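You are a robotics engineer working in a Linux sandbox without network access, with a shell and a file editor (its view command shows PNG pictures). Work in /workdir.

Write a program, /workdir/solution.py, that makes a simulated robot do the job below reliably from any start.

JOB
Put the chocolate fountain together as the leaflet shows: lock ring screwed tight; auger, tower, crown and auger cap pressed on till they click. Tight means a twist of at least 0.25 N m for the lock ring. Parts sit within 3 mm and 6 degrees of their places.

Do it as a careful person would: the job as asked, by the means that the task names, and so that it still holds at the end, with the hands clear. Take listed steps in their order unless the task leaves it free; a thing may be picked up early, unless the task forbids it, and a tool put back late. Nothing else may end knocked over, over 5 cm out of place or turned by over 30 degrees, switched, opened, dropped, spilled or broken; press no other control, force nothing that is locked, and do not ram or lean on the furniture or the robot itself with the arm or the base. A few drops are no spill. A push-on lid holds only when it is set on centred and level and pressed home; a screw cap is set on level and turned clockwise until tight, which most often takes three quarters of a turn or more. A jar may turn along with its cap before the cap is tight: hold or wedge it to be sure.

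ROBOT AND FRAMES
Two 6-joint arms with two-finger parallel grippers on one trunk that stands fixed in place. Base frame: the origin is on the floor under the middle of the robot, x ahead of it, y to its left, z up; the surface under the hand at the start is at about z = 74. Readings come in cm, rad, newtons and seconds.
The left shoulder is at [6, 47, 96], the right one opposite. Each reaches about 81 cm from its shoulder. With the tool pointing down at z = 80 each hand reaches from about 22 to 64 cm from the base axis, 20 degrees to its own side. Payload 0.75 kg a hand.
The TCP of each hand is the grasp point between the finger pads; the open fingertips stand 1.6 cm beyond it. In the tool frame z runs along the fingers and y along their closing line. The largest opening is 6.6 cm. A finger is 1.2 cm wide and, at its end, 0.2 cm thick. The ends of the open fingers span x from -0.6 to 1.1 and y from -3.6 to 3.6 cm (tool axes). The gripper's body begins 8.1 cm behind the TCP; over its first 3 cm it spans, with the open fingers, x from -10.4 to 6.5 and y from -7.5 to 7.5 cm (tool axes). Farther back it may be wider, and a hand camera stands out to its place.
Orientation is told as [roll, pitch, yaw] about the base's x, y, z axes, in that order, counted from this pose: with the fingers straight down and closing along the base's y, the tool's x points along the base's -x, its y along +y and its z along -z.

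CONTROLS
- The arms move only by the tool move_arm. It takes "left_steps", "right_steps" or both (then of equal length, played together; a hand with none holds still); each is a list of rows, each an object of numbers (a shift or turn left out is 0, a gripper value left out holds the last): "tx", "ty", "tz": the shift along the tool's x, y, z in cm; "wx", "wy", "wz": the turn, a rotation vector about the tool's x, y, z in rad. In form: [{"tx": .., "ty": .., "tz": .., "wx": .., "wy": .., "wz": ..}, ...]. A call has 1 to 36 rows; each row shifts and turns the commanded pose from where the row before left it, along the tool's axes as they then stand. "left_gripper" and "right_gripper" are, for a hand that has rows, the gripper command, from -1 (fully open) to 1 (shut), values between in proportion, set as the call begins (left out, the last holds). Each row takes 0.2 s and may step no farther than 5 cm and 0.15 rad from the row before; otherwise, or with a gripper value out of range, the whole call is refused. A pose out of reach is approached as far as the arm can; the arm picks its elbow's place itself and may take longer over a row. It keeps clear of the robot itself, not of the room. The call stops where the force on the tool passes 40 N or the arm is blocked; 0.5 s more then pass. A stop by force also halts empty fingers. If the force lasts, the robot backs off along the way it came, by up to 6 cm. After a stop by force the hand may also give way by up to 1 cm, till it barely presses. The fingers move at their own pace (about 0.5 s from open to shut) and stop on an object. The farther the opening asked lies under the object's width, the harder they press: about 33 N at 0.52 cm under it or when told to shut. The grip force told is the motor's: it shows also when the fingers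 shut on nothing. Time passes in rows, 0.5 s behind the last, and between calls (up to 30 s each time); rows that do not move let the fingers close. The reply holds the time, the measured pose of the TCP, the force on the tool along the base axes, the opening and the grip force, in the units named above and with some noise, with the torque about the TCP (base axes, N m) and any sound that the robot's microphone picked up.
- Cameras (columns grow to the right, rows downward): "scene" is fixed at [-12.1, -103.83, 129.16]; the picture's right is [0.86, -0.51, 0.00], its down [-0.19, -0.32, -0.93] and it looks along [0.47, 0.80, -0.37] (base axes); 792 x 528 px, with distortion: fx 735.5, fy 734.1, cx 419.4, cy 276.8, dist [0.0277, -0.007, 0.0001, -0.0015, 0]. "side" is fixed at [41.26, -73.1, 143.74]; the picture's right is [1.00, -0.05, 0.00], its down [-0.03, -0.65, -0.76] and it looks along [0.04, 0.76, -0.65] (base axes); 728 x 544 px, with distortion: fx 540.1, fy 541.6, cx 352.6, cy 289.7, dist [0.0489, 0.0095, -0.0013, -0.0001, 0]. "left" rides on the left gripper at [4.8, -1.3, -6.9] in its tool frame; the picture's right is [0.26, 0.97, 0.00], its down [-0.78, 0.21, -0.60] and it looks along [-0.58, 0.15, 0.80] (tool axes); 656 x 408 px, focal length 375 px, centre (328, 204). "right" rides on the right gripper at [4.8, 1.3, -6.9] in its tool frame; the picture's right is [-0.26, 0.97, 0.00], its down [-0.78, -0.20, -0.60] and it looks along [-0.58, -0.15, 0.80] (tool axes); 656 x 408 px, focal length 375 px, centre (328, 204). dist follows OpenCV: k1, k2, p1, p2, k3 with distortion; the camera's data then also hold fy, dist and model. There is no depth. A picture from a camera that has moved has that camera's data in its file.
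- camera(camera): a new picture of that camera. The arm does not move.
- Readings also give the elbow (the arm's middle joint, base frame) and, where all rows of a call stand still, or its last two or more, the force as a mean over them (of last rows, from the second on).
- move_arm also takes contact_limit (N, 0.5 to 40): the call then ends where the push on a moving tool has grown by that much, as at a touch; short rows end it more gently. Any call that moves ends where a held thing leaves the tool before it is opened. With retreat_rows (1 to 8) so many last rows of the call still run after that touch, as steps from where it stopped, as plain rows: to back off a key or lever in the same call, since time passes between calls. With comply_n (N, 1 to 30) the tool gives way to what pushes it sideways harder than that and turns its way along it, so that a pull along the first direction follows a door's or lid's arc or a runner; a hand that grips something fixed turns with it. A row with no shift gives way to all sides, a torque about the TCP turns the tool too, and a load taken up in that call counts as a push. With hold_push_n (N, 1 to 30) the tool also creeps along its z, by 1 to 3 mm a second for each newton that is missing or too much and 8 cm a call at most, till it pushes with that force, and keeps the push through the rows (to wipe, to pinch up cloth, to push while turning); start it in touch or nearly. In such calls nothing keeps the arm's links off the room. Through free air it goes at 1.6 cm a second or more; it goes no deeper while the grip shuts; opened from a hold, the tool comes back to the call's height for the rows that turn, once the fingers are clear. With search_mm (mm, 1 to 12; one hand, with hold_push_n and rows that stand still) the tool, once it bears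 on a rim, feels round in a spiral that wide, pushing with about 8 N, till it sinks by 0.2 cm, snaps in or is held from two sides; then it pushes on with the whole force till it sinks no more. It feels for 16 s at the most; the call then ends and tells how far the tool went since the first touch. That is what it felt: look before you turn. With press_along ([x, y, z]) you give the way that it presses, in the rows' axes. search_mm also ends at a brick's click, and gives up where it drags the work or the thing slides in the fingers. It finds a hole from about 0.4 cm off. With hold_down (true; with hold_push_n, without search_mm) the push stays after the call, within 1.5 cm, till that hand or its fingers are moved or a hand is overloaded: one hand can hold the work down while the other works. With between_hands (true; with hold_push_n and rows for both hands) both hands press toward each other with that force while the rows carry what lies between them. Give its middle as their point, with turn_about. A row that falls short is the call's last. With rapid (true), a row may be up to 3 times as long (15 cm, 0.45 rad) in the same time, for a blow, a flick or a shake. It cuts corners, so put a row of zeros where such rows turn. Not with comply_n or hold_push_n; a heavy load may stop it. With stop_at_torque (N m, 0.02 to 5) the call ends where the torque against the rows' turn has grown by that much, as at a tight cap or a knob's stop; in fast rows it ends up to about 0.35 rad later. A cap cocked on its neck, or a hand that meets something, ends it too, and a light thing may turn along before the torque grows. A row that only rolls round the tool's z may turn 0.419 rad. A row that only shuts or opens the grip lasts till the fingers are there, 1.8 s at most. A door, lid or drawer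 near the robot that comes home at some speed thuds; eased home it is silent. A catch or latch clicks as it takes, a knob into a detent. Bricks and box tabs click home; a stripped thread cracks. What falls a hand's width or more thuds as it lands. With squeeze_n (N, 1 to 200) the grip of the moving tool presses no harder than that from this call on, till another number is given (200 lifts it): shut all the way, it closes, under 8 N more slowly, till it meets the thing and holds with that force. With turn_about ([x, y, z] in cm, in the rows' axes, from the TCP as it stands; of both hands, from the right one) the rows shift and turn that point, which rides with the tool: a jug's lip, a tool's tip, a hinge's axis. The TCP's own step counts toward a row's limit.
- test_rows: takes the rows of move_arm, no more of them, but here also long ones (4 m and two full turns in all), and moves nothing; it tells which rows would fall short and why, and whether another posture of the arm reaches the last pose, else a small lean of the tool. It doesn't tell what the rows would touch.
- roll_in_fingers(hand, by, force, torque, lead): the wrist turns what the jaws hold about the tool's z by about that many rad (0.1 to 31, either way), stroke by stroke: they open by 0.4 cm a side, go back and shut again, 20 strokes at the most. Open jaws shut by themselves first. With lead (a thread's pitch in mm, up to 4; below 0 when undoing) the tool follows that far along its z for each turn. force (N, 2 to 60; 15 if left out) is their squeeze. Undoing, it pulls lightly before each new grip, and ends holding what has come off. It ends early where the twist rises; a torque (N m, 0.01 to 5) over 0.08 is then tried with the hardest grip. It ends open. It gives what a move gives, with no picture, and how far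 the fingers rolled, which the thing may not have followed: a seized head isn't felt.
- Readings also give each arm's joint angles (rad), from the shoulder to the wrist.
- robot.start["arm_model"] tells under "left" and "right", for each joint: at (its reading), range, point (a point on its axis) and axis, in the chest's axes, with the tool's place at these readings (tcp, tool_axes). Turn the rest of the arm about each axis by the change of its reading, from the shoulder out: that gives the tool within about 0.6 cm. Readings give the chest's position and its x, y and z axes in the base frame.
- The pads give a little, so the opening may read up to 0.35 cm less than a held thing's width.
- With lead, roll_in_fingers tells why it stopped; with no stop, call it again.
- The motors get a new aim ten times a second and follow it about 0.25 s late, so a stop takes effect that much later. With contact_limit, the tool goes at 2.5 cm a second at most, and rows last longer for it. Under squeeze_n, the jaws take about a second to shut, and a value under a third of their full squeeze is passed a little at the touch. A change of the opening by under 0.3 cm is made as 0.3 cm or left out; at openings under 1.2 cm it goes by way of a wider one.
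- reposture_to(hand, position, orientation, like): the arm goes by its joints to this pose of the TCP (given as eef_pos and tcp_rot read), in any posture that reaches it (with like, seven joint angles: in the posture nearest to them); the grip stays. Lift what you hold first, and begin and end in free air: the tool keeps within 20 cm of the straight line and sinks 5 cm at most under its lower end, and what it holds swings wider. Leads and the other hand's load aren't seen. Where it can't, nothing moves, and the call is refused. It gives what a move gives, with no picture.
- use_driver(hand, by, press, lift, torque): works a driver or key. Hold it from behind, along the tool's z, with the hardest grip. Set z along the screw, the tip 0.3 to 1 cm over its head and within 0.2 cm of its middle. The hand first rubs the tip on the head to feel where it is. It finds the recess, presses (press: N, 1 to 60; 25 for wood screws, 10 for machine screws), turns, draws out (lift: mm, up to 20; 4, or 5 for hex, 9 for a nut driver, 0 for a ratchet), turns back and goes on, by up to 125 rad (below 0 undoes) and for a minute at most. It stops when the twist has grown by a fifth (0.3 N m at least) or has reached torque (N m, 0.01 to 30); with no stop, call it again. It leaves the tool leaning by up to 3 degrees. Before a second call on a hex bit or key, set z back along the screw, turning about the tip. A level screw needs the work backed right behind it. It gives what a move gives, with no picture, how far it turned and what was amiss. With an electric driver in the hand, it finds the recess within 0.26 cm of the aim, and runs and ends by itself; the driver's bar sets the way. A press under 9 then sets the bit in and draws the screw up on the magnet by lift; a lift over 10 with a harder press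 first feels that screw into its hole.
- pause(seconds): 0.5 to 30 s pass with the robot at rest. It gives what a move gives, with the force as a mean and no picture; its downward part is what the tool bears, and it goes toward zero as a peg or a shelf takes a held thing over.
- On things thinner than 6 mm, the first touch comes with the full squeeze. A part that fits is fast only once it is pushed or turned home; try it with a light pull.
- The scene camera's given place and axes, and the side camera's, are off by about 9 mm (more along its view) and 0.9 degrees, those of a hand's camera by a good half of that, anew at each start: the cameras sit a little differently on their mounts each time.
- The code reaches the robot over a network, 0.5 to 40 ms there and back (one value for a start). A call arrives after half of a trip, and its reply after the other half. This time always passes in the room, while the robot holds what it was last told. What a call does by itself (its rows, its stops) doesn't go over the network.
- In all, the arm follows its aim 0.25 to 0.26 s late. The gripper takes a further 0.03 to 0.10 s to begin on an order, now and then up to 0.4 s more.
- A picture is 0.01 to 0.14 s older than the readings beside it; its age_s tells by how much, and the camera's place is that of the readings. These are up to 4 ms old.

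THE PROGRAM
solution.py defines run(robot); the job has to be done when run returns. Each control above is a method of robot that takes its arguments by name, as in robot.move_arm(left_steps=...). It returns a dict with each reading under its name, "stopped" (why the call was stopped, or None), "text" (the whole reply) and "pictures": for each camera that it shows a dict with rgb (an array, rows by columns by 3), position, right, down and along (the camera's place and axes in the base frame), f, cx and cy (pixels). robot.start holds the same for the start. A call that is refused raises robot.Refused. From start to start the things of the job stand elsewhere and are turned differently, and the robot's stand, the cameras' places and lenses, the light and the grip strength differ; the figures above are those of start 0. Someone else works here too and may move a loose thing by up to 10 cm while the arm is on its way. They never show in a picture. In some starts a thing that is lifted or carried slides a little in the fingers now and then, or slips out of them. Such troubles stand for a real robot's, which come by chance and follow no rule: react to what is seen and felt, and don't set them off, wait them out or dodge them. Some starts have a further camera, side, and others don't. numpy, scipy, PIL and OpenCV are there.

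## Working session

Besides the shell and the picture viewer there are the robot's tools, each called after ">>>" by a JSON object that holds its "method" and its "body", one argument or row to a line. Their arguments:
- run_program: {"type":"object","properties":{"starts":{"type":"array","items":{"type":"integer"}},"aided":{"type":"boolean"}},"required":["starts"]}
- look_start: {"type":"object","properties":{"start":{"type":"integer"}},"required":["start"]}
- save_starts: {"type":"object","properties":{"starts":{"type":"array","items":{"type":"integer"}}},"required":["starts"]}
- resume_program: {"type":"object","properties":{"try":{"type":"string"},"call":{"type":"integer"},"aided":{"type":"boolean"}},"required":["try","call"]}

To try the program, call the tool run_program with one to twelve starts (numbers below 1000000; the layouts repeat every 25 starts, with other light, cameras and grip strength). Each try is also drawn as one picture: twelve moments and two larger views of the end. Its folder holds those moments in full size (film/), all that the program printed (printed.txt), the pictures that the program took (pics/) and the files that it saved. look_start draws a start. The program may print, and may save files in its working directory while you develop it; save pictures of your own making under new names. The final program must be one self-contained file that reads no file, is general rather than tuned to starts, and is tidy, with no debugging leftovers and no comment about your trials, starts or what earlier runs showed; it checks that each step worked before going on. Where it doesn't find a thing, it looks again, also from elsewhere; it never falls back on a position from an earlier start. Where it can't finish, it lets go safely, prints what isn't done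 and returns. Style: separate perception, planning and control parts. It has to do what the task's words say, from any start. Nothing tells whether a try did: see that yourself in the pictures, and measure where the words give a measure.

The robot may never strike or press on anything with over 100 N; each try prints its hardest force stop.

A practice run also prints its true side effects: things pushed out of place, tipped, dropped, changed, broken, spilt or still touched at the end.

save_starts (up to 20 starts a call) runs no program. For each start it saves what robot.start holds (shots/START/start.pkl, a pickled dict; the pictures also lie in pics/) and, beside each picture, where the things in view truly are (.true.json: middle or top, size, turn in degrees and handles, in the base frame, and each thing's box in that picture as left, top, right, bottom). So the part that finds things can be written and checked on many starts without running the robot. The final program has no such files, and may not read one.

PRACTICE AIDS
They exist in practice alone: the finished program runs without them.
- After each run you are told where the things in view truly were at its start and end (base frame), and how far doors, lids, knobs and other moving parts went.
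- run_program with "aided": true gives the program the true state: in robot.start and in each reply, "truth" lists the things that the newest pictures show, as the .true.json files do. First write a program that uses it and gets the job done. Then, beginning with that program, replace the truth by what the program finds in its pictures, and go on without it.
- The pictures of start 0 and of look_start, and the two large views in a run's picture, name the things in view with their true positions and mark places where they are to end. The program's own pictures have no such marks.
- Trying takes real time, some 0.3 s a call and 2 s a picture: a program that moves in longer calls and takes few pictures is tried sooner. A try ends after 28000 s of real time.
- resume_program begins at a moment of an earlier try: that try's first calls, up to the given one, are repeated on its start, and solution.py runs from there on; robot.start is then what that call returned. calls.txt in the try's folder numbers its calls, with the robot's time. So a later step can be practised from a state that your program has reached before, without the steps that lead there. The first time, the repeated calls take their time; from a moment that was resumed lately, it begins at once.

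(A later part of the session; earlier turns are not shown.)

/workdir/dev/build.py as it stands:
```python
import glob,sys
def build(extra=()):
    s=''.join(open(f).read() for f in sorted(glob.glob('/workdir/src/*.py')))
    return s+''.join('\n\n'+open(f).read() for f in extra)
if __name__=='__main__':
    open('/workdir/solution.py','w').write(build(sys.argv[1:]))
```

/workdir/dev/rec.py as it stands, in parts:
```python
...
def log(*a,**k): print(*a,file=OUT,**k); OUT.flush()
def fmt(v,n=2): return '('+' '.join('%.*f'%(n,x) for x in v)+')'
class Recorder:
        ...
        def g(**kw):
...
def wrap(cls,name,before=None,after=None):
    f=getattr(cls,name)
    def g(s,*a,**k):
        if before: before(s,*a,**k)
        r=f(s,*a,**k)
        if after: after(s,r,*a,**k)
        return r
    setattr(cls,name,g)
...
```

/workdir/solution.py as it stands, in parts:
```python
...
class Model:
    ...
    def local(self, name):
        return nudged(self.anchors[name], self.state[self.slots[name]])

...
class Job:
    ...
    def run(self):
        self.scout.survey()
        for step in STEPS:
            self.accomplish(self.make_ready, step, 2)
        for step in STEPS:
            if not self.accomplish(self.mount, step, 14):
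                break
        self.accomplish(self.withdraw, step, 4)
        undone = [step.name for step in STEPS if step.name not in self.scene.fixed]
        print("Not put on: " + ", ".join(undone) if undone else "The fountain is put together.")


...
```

```bash
cd /workdir; cp -r src src_v8; cat src/3_planning.py
```

```text
# ======================================================================================
# Planning
# ======================================================================================

@dataclass(frozen=True)
class Hold:
    """Where the pads take a part: how high, how wide it is there, how deep, and how far beside its axis.

    risk is a cost for holds in which the part may swing or slip.
    """
    height: float
    width: float
    depth: float
    aside: float = 0.0
    risk: float = 0.0

    def tool(self, tilt):
        """The tool's pose in the part's frame."""
        return frame([0, self.aside, self.height], leaning(0, tilt)) @ frame([-0.32, 0, self.depth - FINGERTIP])

    @property
    def opening(self):
        return min(self.width + 2.0, OPENING)


class Prod(Hold):
    """Where the fingertips, a width apart, bear on a part from above."""

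    def tool(self, tilt):
        return frame([self.depth * tilt, 0, self.height], leaning(0, tilt)) @ frame([-0.8, 0, -FINGERTIP])

    @property
    def opening(self):
        return self.width


@dataclass(frozen=True)
class Step:
    """A step of the leaflet. Gates are the tight spots on the way down, as (part, height on it)."""
    name: str
    finish: str
    gates: tuple
    host: str
    seat: float
    holds: tuple
    tilts: tuple
    shut: float = 0.0
    prod: Prod = None

    @property
    def grip(self):
        """The least width of the part between the pads."""
        return self.shut or min(hold.width for hold in self.holds)


STEPS = [
    Step("basin", "rest", (("base", 8.72),), "base", 6.17,
         (Hold(3.4, 0.27, 0.6, 8.665), Hold(3.4, 0.27, 0.6, -8.665)), (0, 10, 20, 30)),
    Step("sealing ring", "rest", (("base", 8.72),), "base", 6.58,
         (Hold(0.5, 4.4, 0.35),), (0, 8, 16, 24, 30), shut=3.85),
    Step("lock ring", "screw", (("base", 8.72),), "base", 7.38,
         (Hold(0.9, 4.92, 0.5),), (0, 8, 16, 24, 30, 35)),
    Step("auger", "click", (("base", 10.0),), "base", 8.6,
         (Hold(15.5, 0.76, 0.6),), (15, 30, 45, 60, 75, 90)),
    Step("tower", "click", (("auger", 14.3), ("base", 10.0)), "base", 8.8,
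         (Hold(5.7, 4.16, 1.2), Hold(6.6, 4.16, 1.2, risk=0.5), Hold(8.5, 3.52, 1.2, risk=4)),
         (45, 55, 65, 75, 90, 105, -60, -75, -90)),
    Step("large tier", "rest", (("tower", 5.41),), "tower", 1.96,
         (Hold(3.5, 5.02, 1.0),), (45, 50, 55, 60)),
    Step("medium tier", "rest", (("tower", 9.1),), "tower", 5.85,
         (Hold(3.1, 4.38, 1.0),), (35, 40, 45, 50, 55)),
    Step("small tier", "rest", (("tower", 12.13),), "tower", 9.54,
         (Hold(2.7, 3.72, 1.0),), (20, 30, 40, 45, 50)),
    Step("crown", "click", (("tower", 13.48),), "tower", 12.55,
         (Hold(2.15, 5.36, 0.7), Hold(1.9, 5.36, 0.4, risk=4)), (10, 20, 30, 40, 45, 50), prod=Prod(1.52, 2.9, 0.6)),
    Step("auger cap", "click", (("auger", 16.6),), "auger", 15.6,
         (Hold(1.15, 2.42, 0.55), Hold(0.8, 2.42, 0.5, risk=4)), (10, 20, 30, 40, 45), prod=Prod(1.8, 0.7, 0.0)),
]

OVERVIEWS = {"left": [(30, 44, -35, -28), (50, 44, 25, -18), (50, 34, -15, -8), (54, 34, -45, 2),
                      (42, 24, -65, -18), (26, 34, -65, -8), (30, 34, -60, -28)],
             "right": [(30, -39, -10, -18), (50, -49, 25, -18), (46, -29, -5, -18), (46, -19, 65, 2),
                       (26, -9, 30, -8), (30, -19, 80, -8), (30, -24, 15, -18)]}
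HOME = {"left": (28, 40, -30, -15), "right": (28, -40, 30, -15)}
ANY_TILT = (0, 15, 30, 38, 44, 50, 60, 70, 90, 105, 120, 135, 150, 165,
            180, -165, -150, -142, -136, -130, -120, -105, -90)
DETOURS = ((6, 0, 0), (14, 0, 0), (24, 0, 0), (4, 8, 0), (12, 12, 0), (24, 12, 0), (32, 20, 0), (2, 0, 10), (2, 0, 18))
STANDOFF, LIFT, HEADROOM = 6.0, 5.0, 3.0


@dataclass
class Grasp:
    """How a hand takes a part: turned by spin about the part's axis, and coming from an approach posture."""
    cost: float
    hand: str
    hold: Hold
    tilt: float
    spin: float
    posture: np.ndarray
    approach: np.ndarray

    @property
    def rider(self):
        """The part's pose in the tool's frame."""
        return inverse(self.hold.tool(self.tilt))


class Room:
    """What one arm has to keep clear of."""

    FOREARM, THICKNESS = np.linspace(0, 1, 9)[:, None], 3.8

    def __init__(self, scene, hand, others=(), without=()):
        """others are the postures that the other arm is reckoned with."""
        model = scene.model
        self.model, self.terrain, self.hand = model, scene.terrain, hand
        self.parts = {name: inverse(model.pose(name)) for name, parent in model.parents.items()
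                      if parent not in HANDS and name not in without}
        clouds, load = [], model.held(OTHER[hand])
        for q in others:
            tool, forearm = self.limbs(OTHER[hand], q)
            clouds += [apply(tool, GRIPPER_POINTS), apply(tool, self.fingers(OPENING))]
            clouds += [forearm + 0.7 * self.THICKNESS * way for way in np.vstack([np.eye(3), -np.eye(3)])]
            if load:
                clouds.append(apply(tool @ model.local(load), SHAPES[load].surface))
        self.other = cKDTree(np.vstack(clouds)) if clouds else None

    @staticmethod
    def fingers(width):
        return np.vstack([FINGER_POINTS * [1, side, 1] + side * Y * width / 2 for side in (1, -1)])

    def limbs(self, hand, q):
        tool, places = self.model.arm(hand, q)
        return tool, places[4] + self.FOREARM * (places[2] - places[4])

    def distance(self, points, but=(), table=True):
        least = self.terrain.distance(points).min()
        if table:
            least = min(least, points[:, 2].min() - TABLE)
        for name, back in self.parts.items():
            if name not in but:
                least = min(least, SHAPES[name].distance(apply(back, points)).min())
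        if self.other:
            least = min(least, self.other.query(points, distance_upper_bound=9)[0].min() - 1.5)
        return least

    def body(self, q):
        """How far the gripper's body and the forearm are from anything."""
        tool, forearm = self.limbs(self.hand, q)
        return min(self.distance(apply(tool, GRIPPER_POINTS)), self.distance(forearm) - self.THICKNESS)

    def clearance(self, q, width):
        """How far the arm, its fingers and what they hold are from anything."""
        points, load = self.fingers(width), self.model.held(self.hand)
        if load:
            points = np.vstack([points, apply(self.model.local(load), SHAPES[load].surface)])
        return min(self.body(q), self.distance(apply(self.model.arm(self.hand, q)[0], points)))


class Planner:
    """Chooses postures and paths from what the scene holds."""

    def __init__(self, scene):
        self.scene, self.model = scene, scene.model
        self.failures = []

    def overhead(self, hand, spot):
        x, y, azimuth, tilt = spot
        return self.posture(hand, frame(), frame([x, y, TABLE + 32], leaning(azimuth * DEG, tilt * DEG)))

    def posture(self, hand, rider, goal):
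        """A posture with little roll of the forearm that puts the rider on the goal, or None."""
        options = self.model.postures(hand, goal @ inverse(rider))
        if not options:
            return None
        q = min(options, key=lambda q: abs(q[3]))
        return q if abs(q[4]) > 25 * DEG else self.model.reach(hand, q, rider, goal, roll=0.0)

    @staticmethod
    def strain(q):
        """A cost for postures that are stretched out or near the joints' limits."""
        spare = np.minimum(q - Chain.LOW, Chain.HIGH - q)
        return (max(0.0, 50 * DEG - q[2]) / (20 * DEG)) ** 2 + (np.maximum(0, 1 - spare / (12 * DEG)) ** 2).sum() * 2

    @staticmethod
    def tightness(clearance, least, ample):
        return np.inf if clearance < least else 3 * max(0.0, (ample - clearance) / (ample - least)) ** 2

    def weakness(self, step, hand, q):
        """A cost for postures in which a downward push bears on the forearm's soft roll joint."""
        tool, _, axes = self.model.chains[hand].forward(q)
        return (12 if step.finish == "click" else 3) * (np.cross(tool[:3, 2], Z) @ axes[3]) ** 2

    def top(self, name):
        """The height above the base's foot that a part has to clear."""
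        return max(self.model.pose(other)[2, 3] - TABLE + SHAPES[other].height
                   for other, parent in self.model.parents.items()
                   if other != name and "base" in (other, parent))

    def ledges(self, name):
        """The heights above the base's foot at which a part may come to rest on the fountain's axis."""
        step = next(step for step in STEPS if step.name == name)
        stops = [(step.host, step.seat), *step.gates]
        if any(host not in ["base", *self.scene.fixed] for host, _ in stops):
            return []
        heights = [self.model.pose(host)[2, 3] - TABLE + height for host, height in stops]
        return np.arange(min(heights), max(heights) + 0.5, 0.7)

    def picks(self, step, hand, hold, tilt, room):
        """The ways to take a part where it is."""
        pose, grasp = self.model.pose(step.name), hold.tool(tilt)
        spins = np.arange(24) * 15 * DEG
        if abs(pose[2, 2]) < 0.5:
            spins = np.arctan2(pose[2, 1], pose[2, 0]) + np.add.outer([0, 180], [0, -8, 8, -16, 16]).ravel() * DEG
        for spin in spins:
            goal = spun(pose, spin)
            q = self.posture(hand, inverse(grasp), goal)
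            if q is None:
                continue
            tool = self.model.arm(hand, q)[0]
            away = self.model.line(hand, q, None, backed(tool, STANDOFF), STANDOFF)
            lifted = self.model.line(hand, q, None, shifted(tool, Z * LIFT), LIFT)
            if away and lifted and apply(tool, room.fingers(hold.opening))[:, 2].min() > TABLE - 0.3:
                tips = min(room.distance(apply(backed(tool, back), room.fingers(hold.opening)), [step.name], False)
                           for back in (0.3, STANDOFF / 2))
                cost = (self.strain(q) + self.strain(away[-1]) + self.tightness(tips, 0.2, 1.5) + 20 * tool[2, 1] ** 2
                        + self.tightness(min(room.body(q), room.body(away[-1]) - 1), 0.3, 2.5))
                yield Grasp(cost + 0.1 * q[3] ** 2 + 0.05 * q[5] ** 2, hand, hold, tilt, spin, q, away[-1])

    def arrivals(self, step, hand, rider, opening, room):
        """The ways to lower a part that rides on the tool into its seat, as (cost, posture over the fountain)."""
        base = self.model.pose("base")
        seat = frame([*base[:2, 3], self.model.pose(step.host)[2, 3] + step.seat])
        entry = frame([*base[:2, 3], TABLE + self.top(step.name) + HEADROOM])
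        for spin in self.model.chains[hand].azimuth(base[:3, 3]) + np.arange(-18, 18) * 10 * DEG:
            q = self.posture(hand, rider, spun(seat, spin))
            if q is None:
                continue
            tool = self.model.arm(hand, q)[0]
            up = self.model.line(hand, q, rider, shifted(tool @ rider, entry[:3, 3] - seat[:3, 3]), 7)
            away = self.model.line(hand, q, None, backed(tool, STANDOFF), STANDOFF)
            if up and away:
                tips = room.distance(apply(tool, room.fingers(opening)), ["basin"])
                yield (max(self.strain(q), self.strain(up[-1])) + self.tightness(tips, 0.0, 0.3)
                       + self.tightness(min(room.body(p) for p in [q] + up), 0.3, 2.0)
                       + self.weakness(step, hand, q) + 0.05 * q[5] ** 2), up[-1]

    def grasps(self, step):
        """The ways to take a part and to finish its step, the best first."""
        found, on_fountain = [], self.model.parents[step.name] == "base"
        for hand in HANDS:
            room, free = Room(self.scene, hand), Room(self.scene, hand, without=[step.name])
            for hold, tilt in itertools.product(step.holds, np.radians(step.tilts)):
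                grasp = min(self.picks(step, hand, hold, tilt, room), default=None,
                            key=lambda grasp: grasp.cost + on_fountain * self.weakness(step, hand, grasp.posture))
                if grasp is None or grasp.cost == np.inf:
                    continue
                if not on_fountain:
                    grasp.cost += min((cost for cost, _ in self.arrivals(step, hand, grasp.rider, hold.opening, free)),
                                      default=np.inf)
                elif step.finish == "screw":
                    pose = spun(self.model.pose(step.name), grasp.spin)
                    grasp.cost += 60 / (1 + sum(len(self.arc(hand, grasp.posture, grasp.rider, pose, way, free))
                                                for way in (1, -1)))
                else:
                    grasp.cost += self.weakness(step, hand, grasp.posture)
                grasp.cost += self.blame(grasp)
                found.append(grasp)
        return sorted((grasp for grasp in found if grasp.cost < np.inf), key=lambda grasp: grasp.cost)

    def shifts(self, step):
        """The ways to take a part only to put it down in a better place, or more upright, the best first."""
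        found = [grasp for hand in HANDS for room in [Room(self.scene, hand)]
                 for hold, tilt in itertools.product(step.holds, np.radians(ANY_TILT))
                 for grasp in self.picks(step, hand, hold, tilt, room) if grasp.cost < np.inf]
        return sorted(found, key=lambda grasp: grasp.cost + self.blame(grasp)
                      + 12 * (step.name in TUMBLERS) * max(0.0, abs(grasp.tilt) - 44 * DEG))

    def foreseen(self, step):
        """A planner for the scene as it will be when a step's turn has come."""
        scene = copy.deepcopy(self.scene)
        for earlier in STEPS[:STEPS.index(step)]:
            scene.model.place(earlier.name, "base", scene.model.pose(earlier.host) @ frame(Z * earlier.seat), 0.0)
        return Planner(scene)

    def is_cut_off(self, step):
        """Whether the fountain will grow into the way to a part that can be taken now."""
        now, later = (min((grasp.cost for grasp in planner.shifts(step)), default=np.inf)
                      for planner in (self, self.foreseen(step)))
        return now + 1.5 < later

    def prods(self, step):
        """The ways to bear on a part from above, the best first."""
        found = [grasp for hand in HANDS for room in [Room(self.scene, hand, without=[step.name, "auger", "tower"])]
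                 for tilt in np.radians((12, 20, 28, 36)) for grasp in self.picks(step, hand, step.prod, tilt, room)]
        for grasp in found:
            grasp.cost += self.weakness(step, grasp.hand, grasp.posture) + 3 * grasp.tilt ** 2 + self.blame(grasp)
        return sorted((grasp for grasp in found if grasp.cost < np.inf), key=lambda grasp: grasp.cost)

    def blame(self, grasp):
        """A cost for grasps that are risky, or like those that have failed before."""
        return grasp.hold.risk + sum(1 + 1.5 * ((other.hand, other.tilt) == (grasp.hand, grasp.tilt))
                                     for other in self.failures if other.hold == grasp.hold)

    def free_places(self, hand, room):
        """Where a hand can put down what it holds, as (resting pose, posture above it).

        No place is behind the fountain. The part is set as upright as the grip allows, else with its top to the arm.
        """
        name = self.model.held(hand)
        rider = self.model.local(name)
        rests = resting_poses(name, False)[::3] if SHAPES[name].height > 10 else resting_poses(name, True)
        spots = np.mgrid[30:60:4, -42:56:4, 0:1].reshape(3, -1).T
        shoulder, base = self.model.chains[hand].shoulder * [1, 1, 0], self.model.pose("base")[:3, 3] * [1, 1, 0]
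        ways = shoulder + np.linspace(0, 1, 30)[:, None, None] * (spots - shoulder)
        spots = spots[np.linalg.norm(ways - base, axis=2).min(0) > 17]
        wanted = 0.3 * self.model.pose(name)[:3, 3] + 0.7 * np.array([42, 30 * SIDE[hand], 0])
        for spot in spots[np.argsort(np.linalg.norm(spots - wanted, axis=1))]:
            options = []
            for rest in (shifted(rest, spot) for rest in rests):
                if room.distance(apply(rest, SHAPES[name].surface), table=False) < 3.5:
                    continue
                for pose in (spun(rest, spin) for spin in np.arange(24) * 15 * DEG):
                    tool = pose @ inverse(rider)
                    if tool[2, 2] > -0.3 or abs(tool[2, 1]) > 0.25:
                        continue
                    down, up = (self.posture(hand, rider, shifted(pose, Z * height)) for height in (0.8, LIFT))
                    if down is not None and up is not None and room.body(down) > 0.3 and abs(up - down).max() < 0.6:
                        awkward = pose[:3, 2] @ (unit(spot - shoulder) - 5 * Z)
                        options.append((self.strain(down) + self.strain(up) + 0.1 * down[3] ** 2 + awkward, pose, up))
            if options:
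                yield min(options, key=lambda option: option[0])[1:]

    def arc(self, hand, q, rider, goal, way, room, shift=0.0):
        """Postures that turn the rider about the goal's axis, one way, as far as the arm comfortably can.

        The axis itself goes by a shift during the first quarter turn.
        """
        path = [q]
        for angle in np.arange(1, 30) * 7 * DEG:
            q = self.model.reach(hand, q, rider, shifted(spun(goal, way * angle), shift * min(1, angle / (90 * DEG))))
            if (q is None or abs(q - path[-1]).max() > 20 * DEG or room.body(q) < min(0.6, room.body(path[-1]) - 0.05)
                    or self.strain(q) > max(1.0, self.strain(path[-1]))
                    or self.model.reach(hand, q, None, backed(self.model.arm(hand, q)[0], STANDOFF)) is None):
                break
            path.append(q)
        return path[1:]

    def viewpoints(self, hand, target, distance, elevations, room):
        """Postures from which a hand's camera has a point between its fingers, as (cost, posture, bearing)."""
        found, radial = [], self.model.chains[hand].azimuth(target)
        for turn, elevation, farther in itertools.product(range(-90, 91, 15), elevations, (0, 6)):
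            seen = np.array([4.8, 0, -6.9]) + (distance + farther) * np.array([-np.sin(28 * DEG), 0, np.cos(28 * DEG)])
            axes = leaning(radial + turn * DEG, (62 - elevation) * DEG)
            q = self.posture(hand, frame(seen), frame(target, axes))
            if q is not None and (target - axes @ seen)[0] > Terrain.DECK_EDGE - 2:
                cost = (self.strain(q) + self.tightness(room.clearance(q, OPENING), 2.5, 4.5) / 3
                        + 0.05 * farther + 0.1 * (turn * DEG) ** 2 + 0.05 * q[3] ** 2)
                found.append((cost, q, radial + turn * DEG))
        return sorted((item for item in found if item[0] < np.inf), key=lambda item: item[0])

    def route(self, hand, start, goal, width, room):
        """The postures to swing through on a short, low and clear way from start to goal, or None.

        It may lead by detours from either end: up, back toward the shoulder, and on toward the other end.
        """
        def travel(a, b):
            return float(abs(a - b) @ [60, 60, 45, 15, 25, 10])

        def is_clear(a, b):
            for u in np.linspace(0, 1, int(travel(a, b) / 2.5) + 2)[1:-1]:
                q = a + u * (b - a)
                if room.clearance(q, width) < min(2.5, *(gap + 0.05 * travel(q, end) for end, gap in ends)):
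                    return False
            return True

        ends = [(q, room.clearance(q, width) - 0.3) for q in (start, goal)]
        nodes = [start, goal, self.overhead(hand, HOME[hand])]
        tools = [self.model.arm(hand, q)[0] for q in (start, goal)]
        for q, tool, far in zip((start, goal), tools, tools[::-1]):
            inward, onward = (unit((point - tool[:3, 3]) * [1, 1, 0] + 1e-6)
                              for point in (self.model.chains[hand].shoulder, far[:3, 3]))
            for up, back, on in DETOURS:
                nodes.append(self.model.reach(hand, q, None, shifted(tool, up * Z + back * inward + on * onward)))
        nodes += [np.r_[a[:3], b[3:]] for a, b in itertools.product(nodes[3:], (start, goal)) if a is not None]
        nodes = nodes[:2] + [q for q in nodes[2:] if q is not None and room.clearance(q, width) > 2.5]
        tolls = [10 + 2 * max(0.0, self.model.arm(hand, q)[0][2, 3] - max(tool[2, 3] for tool in tools)) for q in nodes]
        queue, reached = [(0.0, 0.0, (0,))], set()
        while queue:
            _, gone, path = heapq.heappop(queue)
            if path[-1] in reached or (len(path) > 1 and not is_clear(nodes[path[-2]], nodes[path[-1]])):
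                continue
            if path[-1] == 1:
                return [nodes[i] for i in path[1:]]
            reached.add(path[-1])
            for i in set(range(len(nodes))) - reached:
                further = gone + travel(nodes[path[-1]], nodes[i]) + tolls[i]
                heapq.heappush(queue, (further + travel(nodes[i], goal), further, path + (i,)))
        return None
```

View /workdir/runs/046_start18/film.png

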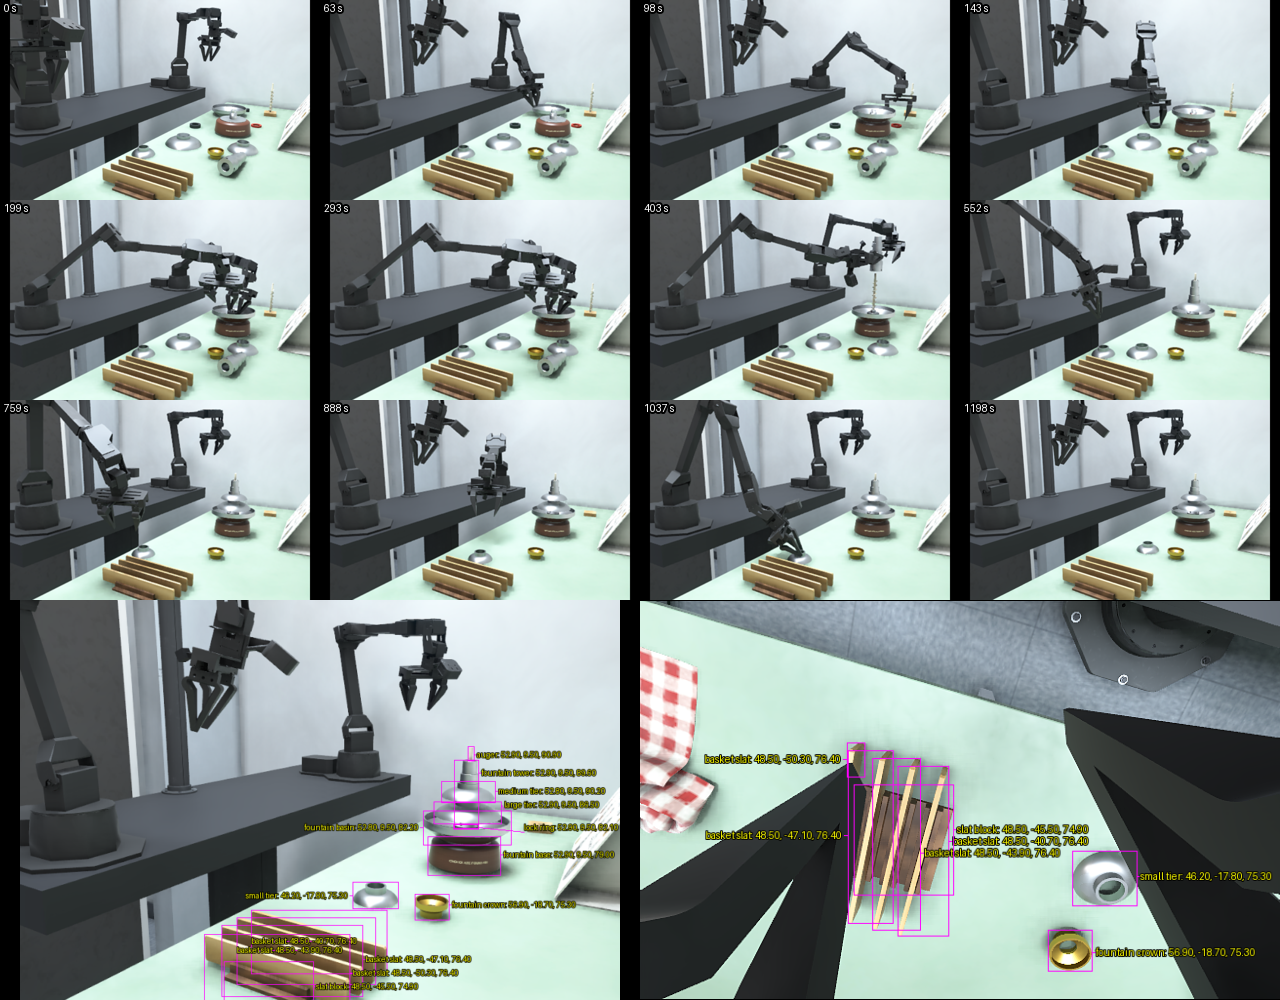

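```bash
cd /workdir; sed -n 1,175p src/5_job.py; cat dev/rec.py; cat dev/res.sh
```

```text
# ======================================================================================
# The job
# ======================================================================================

class Scout:
    """Takes the arms about the room and looks with their cameras."""

    def __init__(self, rig, planner):
        self.rig, self.planner = rig, planner
        self.scene, self.model, self.arms = rig.scene, rig.model, rig.arms

    def feel(self):
        """Notices a part that has left the fingers."""
        for hand, arm in self.arms.items():
            name = self.model.held(hand)
            if name and not arm.holds(next(step.grip for step in STEPS if step.name == name)):
                self.scene.lose(name)
                raise Setback(f"the {name} has slipped out of the fingers")

    def look(self, hand, names=None):
        self.feel()
        return self.scene.study(self.rig.view(hand), names)

    def room(self, hand, **options):
        return Room(self.scene, hand, [self.arms[OTHER[hand]].q], **options)

    def visit(self, hand, goal):
        """Takes an arm to a posture, if there is a clear way."""
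        arm = self.arms[hand]
        if abs(goal - arm.q).max() <= 2 * DEG:
            return True
        path = self.planner.route(hand, arm.q, goal, arm.width, self.room(hand))
        for q in path or []:
            arrived = arm.swing(q)
            self.feel()
            if not arrived and self.rig.reply["stopped"]:
                raise Setback(f"the {hand} arm was stopped on its way")
            if not arrived:
                return False
        return path is not None

    def travel(self, hand, goal):
        """Takes an arm to a posture, and the other out of its way if need be."""
        if self.visit(hand, goal):
            return
        if not self.model.held(OTHER[hand]):
            self.visit(OTHER[hand], self.planner.overhead(OTHER[hand], HOME[OTHER[hand]]))
        if not self.visit(hand, goal):
            raise Setback(f"the {hand} arm has no clear way")

    def go_home(self, hand):
        self.travel(hand, self.planner.overhead(hand, HOME[hand]))

    def back_off(self, hand):
        """Draws an empty hand out from among the things."""
        arm = self.arms[hand]
        for goal in (backed(arm.pose, STANDOFF), shifted(arm.pose, Z * LIFT), backed(arm.pose, STANDOFF / 2)):
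            if self.model.line(hand, arm.q, None, goal, 1.2):
                return arm.slide(None, goal, free=False)

    def survey(self):
        """Looks the table over, and calibrates the cameras and the arms on what they see."""
        views = []
        for hand in HANDS:
            self.arms[hand].swing(self.planner.overhead(hand, HOME[hand]))
        for hand in HANDS:
            for spot in OVERVIEWS[hand] + [HOME[hand]]:
                self.arms[hand].swing(self.planner.overhead(hand, spot))
                views.append(self.rig.view(hand))
            self.model.mounts[hand] = measure_mount(hand, [(view.image, view.widths[hand]) for view in views[-7::2]])
        self.scene.take_stock(views)
        self.model.moved_to(self.rig.joints)

    def vantages(self, target, distance, elevations):
        """Takes the empty hands in turn to places, well apart, from which they see a point."""
        hands, taken = [hand for hand in HANDS if not self.model.held(hand)], []
        options = [(cost, hand, q, bearing) for hand in hands for cost, q, bearing
                   in self.planner.viewpoints(hand, target, distance, elevations, Room(self.scene, hand))]
        for _, hand, q, bearing in sorted(options, key=lambda option: option[0]):
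            if all(np.cos(bearing - other) < 0.6 for other in taken) and self.approach(hand, q):
                taken.append(bearing)
                yield hand

    def approach(self, hand, q):
        """Takes an empty hand to a posture to look from, with the other one out of the way."""
        if not self.model.held(OTHER[hand]):
            self.go_home(OTHER[hand])
        self.arms[hand].grip(OPENING)
        return self.room(hand).clearance(q, OPENING) > 2 and self.visit(hand, q)

    def round_about(self, name, distance, elevations, count):
        """Takes the empty hands to some places from which they see where a part is held to be."""
        middle = apply(self.model.pose(name), SHAPES[name].middle)
        return itertools.islice(self.vantages(middle, distance, elevations), count)

    def outlooks(self, name):
        """Takes the empty hands round a part's last place, then all over the table."""
        hands = HANDS
        if name in self.model.parents:
            yield from self.round_about(name, 36, (62, 74, 86), 2)
            yield from self.round_about(name, 28, (35, 50), 2)
            hands = HANDS if self.model.pose(name)[1, 3] > 0 else HANDS[::-1]
        for hand in hands:
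            for spot in OVERVIEWS[hand] + [HOME[hand]]:
                if not self.model.held(hand) and self.approach(hand, self.planner.overhead(hand, spot)):
                    yield hand

    def search(self, view, name):
        """Looks for a part in a picture, in every place and pose that it may have got into."""
        scene = self.scene
        if name == "base":
            return scene.search_base(view) if "basin" in scene.fixed else scene.search([view], name)
        return (name == "auger" and scene.search([view], name) or scene.search([view], name, toppled=True)
                or scene.search_fountain(view, name, self.planner.ledges(name)))

    def find(self, name):
        """Looks for a part from place to place. Tells whether it was found."""
        for hand in self.outlooks(name):
            view = self.rig.view(hand)
            self.scene.study(view, self.model.parents.keys() - {name})
            self.scene.carve(view)
            if self.search(view, name) and self.confirm(name):
                return True
        return False

    def confirm(self, name):
        """Looks at a sighted part from close by. It stays in doubt unless it shows there as well."""
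        sign, seen = "basin" if name == "base" and "basin" in self.scene.fixed else name, False
        try:
            seen = any(self.look(eye).get(sign) for eye in self.round_about(sign, 28, (45, 60), 2))
        finally:
            if not seen:
                self.scene.doubtful.add(name)
        if seen:
            self.scene.terrain.clear_around(apply(self.model.pose(sign), SHAPES[sign].inside))
        return seen

    def look_past(self, name):
        """Looks across a part from low down, which shows how low the things beside it are."""
        for hand in self.round_about(name, 28, (28, 40), 4):
            view = self.rig.view(hand)
            self.scene.study(view)
            self.scene.carve(view)

    def watch(self, hand, target, names, postures, unlike):
        """Takes a hand to where it best sees some parts, off a bearing and clear of the other arm's postures."""
        def sight(q):
            return np.sqrt(self.scene.outlook(hand, q, self.rig.widths, names)).sum()

        self.arms[hand].grip(OPENING)
        options = sorted(((cost + 2 * np.cos(bearing - unlike) ** 2, q) for cost, q, bearing
                          in self.planner.viewpoints(hand, target, 22, (14, 26, 38), Room(self.scene, hand, postures))),
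                         key=lambda option: option[0])[:40]
        options.sort(key=lambda option: option[0] - 3 * sight(option[1]))
        if not any(self.visit(hand, q) for _, q in options[:6]):
            self.go_home(hand)


class Job:
    """Works through the leaflet."""

    HOVER, STRIDE = 0.35, 2.0

    def __init__(self, robot):
        self.rig = Rig(robot)
        self.scene, self.model, self.arms = self.rig.scene, self.rig.model, self.rig.arms
        self.planner = Planner(self.scene)
        self.scout = Scout(self.rig, self.planner)
        self.grasp, self.upset, self.tight, self.clicks = None, None, False, 0

    @property
    def arm(self):
        """The arm that works on the present part."""
import pickle,time,traceback,os
np.set_printoptions(linewidth=220,suppress=True,precision=2,floatmode='fixed')
LOG=[]; OUT=open('log.txt','w') if 'OFFLINE' not in globals() else sys.stdout; NOW={}
def log(*a,**k): print(*a,file=OUT,**k); OUT.flush()
def fmt(v,n=2): return '('+' '.join('%.*f'%(n,x) for x in v)+')'
class Recorder:
    def __init__(s,robot): s.robot=robot; s.start=robot.start; s.Refused=robot.Refused; s.n=0; s.pics=0; LOG.append(('start',{},s.strip(robot.start)))
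    def strip(s,r): return {k:({c:{a:b for a,b in p.items() if a!='rgb'} for c,p in v.items()} if k=='pictures' else v) for k,v in r.items()}
    def __getattr__(s,name):
        f=getattr(s.robot,name)
        def g(**kw):
            try: r=f(**kw)
            except s.Refused as e: LOG.append((name,kw,str(e))); log('REFUSED',name,e); raise
            s.n+=1; LOG.append((name,kw,s.strip(r)))
            if name=='camera':
                log(f'  #{s.n} P{s.pics}',kw['camera'][0],end=' '); s.pics+=1
                if 'truth' in r: NOW['truth']=r['truth']
            else:
                NOW['t']=r['t']
                h=kw.get('hand') or ('left' if 'left_steps' in kw else 'right')
                extra=[l for l in r['text'].split('\n') if l.strip() and not l.startswith(('stops so far','t:','left_','right_','chest','left joints','right joints'))]
                log(f"  #{s.n} t={r['t']} {name[:4]} {h[0]}{len(kw.get(h+'_steps',[]))}",fmt(r[h+'_eef_pos']),'F'+fmt(r[h+'_contact_force'],0),'T%.2f'%r[h+'_wrist_torque'][2],'w',r[h+'_width'],r[h+'_finger_force'],*extra)
            return r
        return g
TN={'fountain base':'base','fountain basin':'basin','fountain tower':'tower','fountain crown':'crown','auger block':'block'}
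def true_rel(name):
    T={TN.get(t['name'],t['name']):t for t in NOW.get('truth',[])}
    if name in T and 'base' in T:
        c=np.array(T[name]['centre'])-T['base']['centre']+[0,0,5-SHAPES[name].height/2]
        return f" TRUE{fmt(c,1)} tilt {T[name]['tilt']} yaw {T[name]['yaw']} baseyaw {T['base']['yaw']}"
    return ''
def rel(job,name):
    m=job.model; p,b=m.pose(name),m.pose('base')
    return f"{name} mid{fmt(apply(p,SHAPES[name].middle)-b[:3,3]-SHAPES[name].middle)} foot{fmt((p[:3,3]-b[:3,3])[:2])} lean{fmt(np.degrees(p[:2,2]),1)}"+true_rel(name)
def wrap(cls,name,before=None,after=None):
    f=getattr(cls,name)
    def g(s,*a,**k):
        if before: before(s,*a,**k)
        r=f(s,*a,**k)
        if after: after(s,r,*a,**k)
        return r
    setattr(cls,name,g)
_fit_part=fit_part; FITS=[]
def fit_part(*a):
    f=_fit_part(*a); FITS.append(f); return f
def _told(s,r,v,n,*a):
    f=max(filter(None,FITS),key=lambda f:f.quality,default=None)
    if f: log(f'{n}:{f.quality:.2f}/{f.count}',end=' ')
wrap(Scene,'track',before=lambda *a:FITS.clear(),after=_told)
wrap(Scene,'adopt',before=lambda s,v,n,p,f: log(f'{n} spotted:{f.quality:.2f}/{f.count}',end=' '))
wrap(Scene,'search_fountain',after=lambda s,r,v,n,*a: r and log(f'{n} on fountain',end=' '))
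wrap(Scene,'study',after=lambda s,r,*a,**k: log('NOT '+str([n for n in r if not r[n]]) if not all(r.values()) else ''))
wrap(Model,'absorb',before=lambda s,h,n,f,d=0.0: s._surprise(h,n,f,0.0)>s._surprise(h,n,f,d)+8 and log('(disturbed)',end=' '))
for _c,_n in [(Job,n) for n in ('take','bring','thread','press','press_from_above','screw','let_go','mount','set_down','free_hands','put_down','withdraw')]+[(Scout,n) for n in ('watch','survey','find')]+[(Arm,'sweep')]:
    wrap(_c,_n,before=lambda s,*a,_n=_n,**k: log('==',_n,*[x.name if isinstance(x,Step) else x for x in a if isinstance(x,(Step,str,float))]))
wrap(Job,'check',after=lambda s,r,step: log('    >',rel(s,step.name)))
wrap(Job,'reach_for',after=lambda s,w,*a,**k: log('    took',(w:=s.grasp).hand,'tilt %.0f cost %.1f'%(np.degrees(w.tilt),w.cost)))
wrap(Arm,'wrench',after=lambda s,r,*a: log('    WRENCH',r))
wrap(Scene,'fix',before=lambda s,n,p: log('** FIXED',n,fmt(difference(s.model.pose(n),p)*[1,1,1,57,57,57]),true_rel(n),'t',NOW.get('t')))
_print=print
def print(*a,**k):
    _print(*a,**k)
    if 'file' not in k: log('** SAID',*a)
wrap(Arm,'learn',before=lambda s,miss,heading: log('      miss',fmt(np.degrees(miss)),fmt(heading,0)) if NOW.get('v') else None)
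def _settled(s,r,rider,goal,*a,**k):
    e=s.model.miss(s.hand,s.q,rider,upright_on(goal,s.pose@rider))[0]; log('    settled',r,fmt(e[:3]),fmt(np.degrees(e[3:5]),1),'q',fmt(np.degrees(s.q),0))
wrap(Arm,'settle',after=_settled)
MOVES=[]
def _spy(name):
    f=getattr(Arm,name)
    def g(s,path,*a,**k):
        q0,b,w=s.q,s.trim,0; r=f(s,path,*a,**k); p=path if name=='follow' else [path]
        if len(p): MOVES.append(dict(kind=name,h=s.hand,q0=q0,path=np.array(p),bias=b,band=w,q=s.q,free=k.get('free',True),done=r,load=s.model.held(s.hand)))
        return r
    setattr(Arm,name,g)
_spy('follow'); _spy('swing')
def recorded(main):
    def run(robot):
        t=time.process_time()
        try: main(Recorder(robot))
        except Exception: log(''.join(l+'\n' for l in traceback.format_exc().split('\n') if l.strip(' ~^') and ', in g' not in l and 'r=f(' not in l)); print(traceback.format_exc()[-100:])
        log('cpu',time.process_time()-t)
        if 'OFFLINE' not in globals(): pickle.dump(LOG,open('log.pkl','wb')); pickle.dump(list(SNAPS.values()),open('models.pkl','wb'))
    return run
def snapshot(job,tag):
    m=job.model
    st=dict(model={k:getattr(m,k) for k in ('mounts','state','covariance','parents','anchors','joints')},heights=np.float16(job.scene.terrain.heights),
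        scene={k:v for k,v in vars(job.scene).items() if isinstance(v,(set,list))},
        arms={h:{k:v for k,v in vars(a).items() if isinstance(v,(np.ndarray,float,int,bool,type(None)))} for h,a in job.arms.items()},
        reply={k:v for k,v in job.rig.reply.items() if k not in('pictures','truth')},start={k:v for k,v in LOG[0][2].items() if k not in('pictures','truth')},
        job={k:v for k,v in vars(job).items() if isinstance(v,(set,list,float,int))})
    f='state_%s.pkl'%tag.replace(' ','_')
    if 'OFFLINE' not in globals() and not os.path.exists(f): pickle.dump(st,open(f,'wb'))
wrap(Job,'accomplish',before=lambda s,action,step,*a: snapshot(s,step.name if a[0]>4 else 'ready' if a[0]<3 else 'end'))
wrap(Planner,'is_cut_off',after=lambda s,r,step: r and log('** CUT OFF',step.name))
def revive(st,robot):
    robot.start=st['start']; job=_init(robot)
    job.rig.note(st['reply']); vars(job.model).update(st['model']); job.scene.terrain.heights=st['heights'].astype(float); vars(job.scene).update(st['scene']); vars(job).update(st['job'])
    for h,a in job.arms.items(): vars(a).update(st['arms'][h])
    return job
_init=Job
def restore(blob,first):
    import base64,zlib
    st=pickle.loads(zlib.decompress(base64.b64decode(blob)))
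    def make(robot): LOG[0]=('start',{},st['start']); return revive(st,robot)
    Scout.survey=lambda s: None
    f=Job.accomplish; names=[s.name for s in STEPS]
    Job.accomplish=lambda s,action,step,*a: f(s,action,step,*a) if first=='ready' or a[0]>2 and names.index(step.name)>=names.index(first) else True
    globals()['Job']=make
run=recorded(run)
SNAPS={}
def _snap(s,view,names=None):
    m=s.model; p=sum(n=='camera' for n,k,r in LOG)-1
    SNAPS.setdefault(p,dict(p=p,hand=view.hand,names=names,joints=view.joints,widths=view.widths,doubtful=set(s.doubtful),fixed=list(s.fixed),model=dict(mounts=dict(m.mounts),state=m.state.copy(),covariance=np.float32(m.covariance),parents=dict(m.parents),anchors=dict(m.anchors),joints=dict(m.joints))))
wrap(Scene,'study',before=_snap)
#!/bin/bash
# res.sh RUN step 'python line'
cat /workdir/dev/drop.py > /tmp/hook.py; echo "$3" >> /tmp/hook.py; cd /workdir/dev; python resume.py "$1" "$2" /tmp/hook.py
sed -i 's/awkward = pose/awkward = SGN[0] * pose/' /workdir/solution.py
```

```bash
cd /workdir; sed -n 310,480p src/1_base.py; ls dev
```

```text
class Chain:
    """Kinematics of one arm."""

    UPPER_ARM, FOREARM, HAND = np.array([5.955, 0, 30.0]), 30.0, 19.97
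    LOW = np.array([-3.054, -1.815, 0.22, -3.054, -1.83, -3.054])
    HIGH = np.array([3.054, 1.22, 3.1, 3.054, 2.19, 3.054])
    FLANGE = rotation(np.pi / 2 * Y)

    def __init__(self, hand, start):
        self.side = SIDE[hand]
        self.shoulder = np.add(start["chest position"], start["arm_model"][hand]["point"][1])

    def forward(self, q):
        """The tool's pose, and each joint's place and axis."""
        waist = rotation(-self.side * q[0] * Z)
        elbow = self.shoulder + waist @ rotation(q[1] * Y) @ self.UPPER_ARM
        forearm = waist @ rotation((q[1] + q[2] - np.pi / 2) * Y) @ rotation(-self.side * q[3] * X)
        wrist = elbow + forearm[:, 0] * self.FOREARM
        hand = forearm @ rotation(q[4] * Y) @ rotation(-self.side * q[5] * X)
        places = np.array([self.shoulder, self.shoulder, elbow, elbow, wrist, wrist])
        axes = np.array([-self.side * Z, waist[:, 1], waist[:, 1], -self.side * forearm[:, 0],
                         forearm[:, 1], -self.side * hand[:, 0]])
        return frame(wrist + hand[:, 0] * self.HAND, hand @ self.FLANGE), places, axes

    def jacobian(self, q, point=None):
        pose, places, axes = self.forward(q)
        point = pose[:3, 3] if point is None else point
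        return np.vstack([np.cross(axes, point - places).T, axes.T])

    def solutions(self, pose):
        """The joint angles that give a pose, for either way of bending the wrist."""
        wrist = pose[:3, 3] - pose[:3, 2] * self.HAND - self.shoulder
        upper, offset = norm(self.UPPER_ARM), np.arctan2(self.UPPER_ARM[0], self.UPPER_ARM[2])
        cos = (wrist @ wrist - upper ** 2 - self.FOREARM ** 2) / (2 * upper * self.FOREARM)
        if abs(cos) > 1:
            return []
        azimuth, bend = np.arctan2(wrist[1], wrist[0]), np.arccos(cos)
        lift = (np.pi / 2 - np.arctan2(wrist[2], norm(wrist[:2])) - offset
                - np.arctan2(self.FOREARM * np.sin(bend), upper + self.FOREARM * cos))
        forearm = rotation(azimuth * Z) @ rotation((lift + bend + offset - np.pi / 2) * Y)
        m = forearm.T @ pose[:3, :3] @ self.FLANGE.T
        return [np.array([-self.side * azimuth, lift, bend + offset,
                          -self.side * np.arctan2(s * m[1, 0], -s * m[2, 0]),
                          s * np.arccos(np.clip(m[0, 0], -1, 1)),
                          -self.side * np.arctan2(s * m[0, 1], s * m[0, 2])]) for s in (1, -1)]

    def refined(self, q, pose):
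        """Rounded joint readings, made to agree with the finer reading of the tool's pose."""
        scale = np.array([1, 1, 1, 20, 20, 20])
        for _ in range(2):
            jacobian = self.jacobian(q) * scale[:, None]
            error = difference(pose, self.forward(q)[0]) * scale
            q = q + np.linalg.solve(jacobian.T @ jacobian + np.eye(6), jacobian.T @ error)
        return q

    def azimuth(self, point):
        return np.arctan2(point[1] - self.shoulder[1], point[0] - self.shoulder[0])

_sol.py
a1.py
a2.py
a3.py
a4.py
a5.py
basemove.py
bench.py
bench_new.pkl
bench_old.pkl
build.py
bundle.py
capv.py
carry.py
colstat.py
cover.py
d1.py
d2.py
d3.py
d4.py
d5.py
d6.py
d7.py
d8.py
d9.py
data.py
drop.py
e1.py
e2.py
e3.py
e4.py
e5.py
ed.py
err.py
fingerfit.py
fingers.pkl
g1.py
g2.py
g3.py
g4.py
g5.py
inv.py
inv2.py
inv3.py
inv4.py
j1.py
j2.py
j3.py
j4.py
j5.py
kin1.py
kin2.py
kit.py
moves.pkl
off.py
ov0.png
ov1.png
ov2.py
ov3.py
overview.py
p1.py
p2.py
pics.py
piv.py
re1.txt
re_a.pkl
re_a_p1_p2_roll_play_soft.pkl
re_a_roll1_roll_rplay_soft.pkl
rec.py
refilter.py
refilter2.py
replay.py
res.sh
resume.py
s1.py
scr.py
sheet.py
show.sh
sum.sh
t1.py
t2.py
t3.py
t4.py
t5.py
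t6.py
t_route.py
t_str.py
tools.py
v.png
v2.png
v3.png
variants.py
vis.py
wr.py
x1.py
x2.py
x3.py
x4.py
```

```bash
cd /workdir; sed -n 175,262p src/5_job.py; grep -n "def reach\|def line\|def postures" -A28 src/2_perception.py | sed -n 1,75p
```

```text
        """The arm that works on the present part."""
        return self.arms[self.grasp.hand]

    # ---------------------------------------------------------------- where a part is

    def level(self, name, host, height):
        """The pose that a part has at a height on another part's axis."""
        return upright_on(self.model.pose(host) @ frame(Z * height), self.model.pose(name))

    def height(self, name, host):
        return (inverse(self.model.pose(host)) @ self.model.pose(name))[2, 3]

    def centred(self, name, host="base"):
        """The pose that a part has on another part's axis, at its present height."""
        return self.level(name, host, self.height(name, host))

    def is_past(self, step, host, height):
        """Whether the part is on the fountain's axis and through a gate."""
        x, y, z = (inverse(self.model.pose(host)) @ self.model.pose(step.name))[:3, 3]
        return np.hypot(x, y) < 0.6 and z < height - 0.35

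    def is_seated(self, step):
        pose, seat = self.model.pose(step.name), self.level(step.name, step.host, step.seat)
        miss = apply(pose, SHAPES[step.name].middle) - apply(seat, SHAPES[step.name].middle)
        return norm(miss[:2]) < 0.3 and abs(miss[2]) < 0.27 and pose[:3, 2] @ seat[:3, 2] > np.cos(5 * DEG)

    def is_fast(self, step):
        return {"rest": True, "screw": self.tight, "click": self.rig.clicks > self.clicks}[step.finish]

    def check(self, step):
        """Looks at the part and the fountain with both cameras. Tells whether the part was seen."""
        name, fountain = step.name, ["base", *self.scene.fixed]
        for _ in range(2):
            verdicts = [self.scout.look(eye, [name] + fountain) for eye in (self.grasp.hand, OTHER[self.grasp.hand])]
            missed = [names[0] for names in ([name], fountain)
                      if {verdict.get(other) for verdict in verdicts for other in names} - {None} == {False}]
            if not missed:
                return any(verdict.get(name) for verdict in verdicts)
            for other in missed:
                self.model.loosen(other, 3 * self.scene.disturbance(other))
        self.scene.doubtful.update(other for other in missed if self.model.parents[other] not in HANDS)
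        raise Setback(f"the {missed[-1]} is not where it should be")

    def inspect(self, step):
        """Looks afresh at a part on the fountain, from two sides."""
        self.model.loosen(step.name, spread_of(0.3, 0.04))
        for eye in self.scout.round_about(step.name, 22, (14, 26, 38), 2):
            self.scout.look(eye, [step.name, "base", *self.scene.fixed])

    def watch(self, step, host, height, aside=0.0):
        """Has the free hand watch a spot on the fountain's axis, square to the other camera or aside from that."""
        name, model, hand = step.name, self.model, self.grasp.hand
        descent = model.line(hand, self.arm.q, model.local(name), self.level(name, step.host, step.seat), 4) or []
        target = apply(model.pose(host), Z * (height + 1))
        heading = np.arctan2(*(target - model.camera(hand)[:3, 3])[1::-1])
        self.scout.watch(OTHER[hand], target, [name, host], [self.arm.q] + descent, heading + aside)

    # ---------------------------------------------------------------- taking and letting go

    def reach_for(self, step, grasps, short=0.0):
        """Brings the open fingers to the part by the best of some grasps, or short of it by a height."""
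        name, scout, doubts = step.name, self.scout, set(self.scene.doubtful)
        if not grasps:
            self.scene.doubtful.add(name)
            raise Setback(f"the {name} is out of reach")
        self.grasp = grasp = grasps[0]
        axis = self.model.pose(name)[:3, 2]
        scout.go_home(OTHER[grasp.hand])
        self.arm.grip(OPENING if short else grasp.hold.opening)
        scout.travel(grasp.hand, grasp.approach)
        for gap in (2.5, 0, None):
            if not scout.look(grasp.hand).get(name) and gap is not None:
                self.scene.doubtful.add(name)
            if self.scene.doubtful - doubts:
                raise Setback(f"the {min(self.scene.doubtful - doubts)} is not where it was")
            if self.model.pose(name)[:3, 2] @ axis < 0.9:
                raise Setback(f"the {name} lies another way than it seemed to")
            goal = shifted(spun(self.model.pose(name), grasp.spin), short * Z)
            if gap == 0:
                self.arm.grip(grasp.hold.opening)
            if gap is not None:
                self.arm.slide(grasp.rider, shifted(goal, -gap * (goal @ inverse(grasp.rider))[:3, 2]))
        self.arm.settle(grasp.rider, goal, 0.12, 0.1 + short / 3, 1.2 * DEG, 4)

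    def ways_to_take(self, step):
        """The grasps for a part. Where it is hemmed in or far off, any that can shift it will do."""
        grasps = self.planner.grasps(step)
        if not grasps:
267:    def postures(self, hand, pose):
268-        """The joint readings within the limits at which the tool truly has a pose."""
269-        offsets, foot, tool = self._errors(hand)
270-        found = [q - offsets for q in self.chains[hand].solutions(inverse(foot) @ pose @ inverse(tool))]
271-        return [q for q in found if (q > Chain.LOW + 0.03).all() and (q < Chain.HIGH - 0.03).all()]
272-
273-    def miss(self, hand, q, rider, goal):
274-        """How far a frame that rides on the tool is from a goal, and how the joints move it, in the goal's axes."""
275-        pose, back = self.arm(hand, q)[0] @ rider, np.kron(np.eye(2), goal[:3, :3].T)
276-        slopes = self.chains[hand].jacobian(q + self.state[self.slots[hand][:6]], pose[:3, 3])
277-        return back @ difference(goal, pose), back @ slopes
278-
279-    def levers(self, hand, q, point):
280-        """How the joints, at readings q, move a point of the tool."""
281-        offsets, _, tool = self._errors(hand)
282-        chain, q = self.chains[hand], q + offsets
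283-        return chain.jacobian(q, apply(chain.forward(q)[0] @ tool, point))[:3]
284-
285:    def reach(self, hand, q, rider, goal, roll=None):
286-        """Joint readings near q that put the rider, or else the tool itself, on the goal; None if there are none.
287-
288-        With the wrist nearly straight, small turns would swing the forearm's roll wildly. So the tool's axes
289-        give way a little, and a part, being round, gives way about its own axis.
290-        """
291-        weights = 1 / np.array([0.01] * 3 + ([0.04] * 3 if rider is None else [0.001, 0.001, 0.06]))
292-        roll, firmness = (q[3], 6) if roll is None else (roll, 2)
293-        for attempt in range(14):
294-            error, slopes = self.miss(hand, q, frame() if rider is None else rider, goal)
295-            if attempt > 5:
296-                roll, firmness = q[3], 100
297-            step = np.linalg.lstsq(np.vstack([slopes * weights[:, None], firmness * np.eye(6)[3]]),
298-                                   np.r_[error * weights, firmness * (roll - q[3])], rcond=None)[0]
299-            q = q + step * min(1.0, 0.4 / (norm(step) + 1e-9))
300-            if norm(step) < 0.004:
301-                within = (q > Chain.LOW + 0.03).all() and (q < Chain.HIGH - 0.03).all()
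302-                return q if within and norm(error[:3]) < 0.4 and norm(error[3:5]) < 0.1 else None
303-        return None
304-
305:    def line(self, hand, q, rider, goal, pace):
306-        """Joint readings that take the rider, or else the tool, straight to the goal in steps of a pace, or None."""
307-        def pose(q):
308-            return self.arm(hand, q)[0] @ (frame() if rider is None else rider)
309-
310-        start, path = pose(q), [q]
311-        change = difference(goal, start)
312-        count = int(max(norm(change[:3]), 20 * norm(change[3:])) / pace) + 1
313-        for k in range(1, count + 1):
314-            waypoint = upright_on(nudged(start, change * k / count), nudged(pose(path[-1]), change / count))
315-            path.append(self.reach(hand, path[-1], rider, waypoint))
316-            if path[-1] is None:
317-                return None
318-        return path[1:]
319-
320-    def _frame_of(self, parent):
321-        return frame() if parent is None else self.tool(parent) if parent in HANDS else self.pose(parent)
322-
323-    def local(self, name):
324-        return nudged(self.anchors[name], self.state[self.slots[name]])
325-
326-    def pose(self, name):
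327-        return self._frame_of(self.parents[name]) @ self.local(name)
328-
329-    def place(self, name, parent, pose, covariance):
330-        self.parents[name], self.anchors[name] = parent, inverse(self._frame_of(parent)) @ pose
331-        self.state[self.slots[name]] = 0
332-        self.reset(name, covariance)
333-
```

```bash
cd /workdir/dev; cat >> rec.py <<'EOF'
def _lifted(s,r,name):
    l=s.model.local(name); g=s.grasp.rider
    log('    LIFTED',name,'planned tilt %.0f'%np.degrees(s.grasp.tilt),'axis',fmt(l[:3,2]),'plan',fmt(g[:3,2]),'tilt now %.1f'%np.degrees(np.arctan2(abs(l[0,2]),-l[2,2])),'shift',fmt(l[:3,3]-g[:3,3]))
wrap(Job,'lift',after=_lifted)
EOF
python build.py rec.py; cat > /tmp/cut.py <<'EOF'
EOF
sed -i 's/self.accomplish(self.mount, step, 14)/self.accomplish(self.mount, step, 5)/' /workdir/solution.py; grep -n "self.mount, step" /workdir/solution.py
```

```text
2350:            if not self.accomplish(self.mount, step, 5):
```

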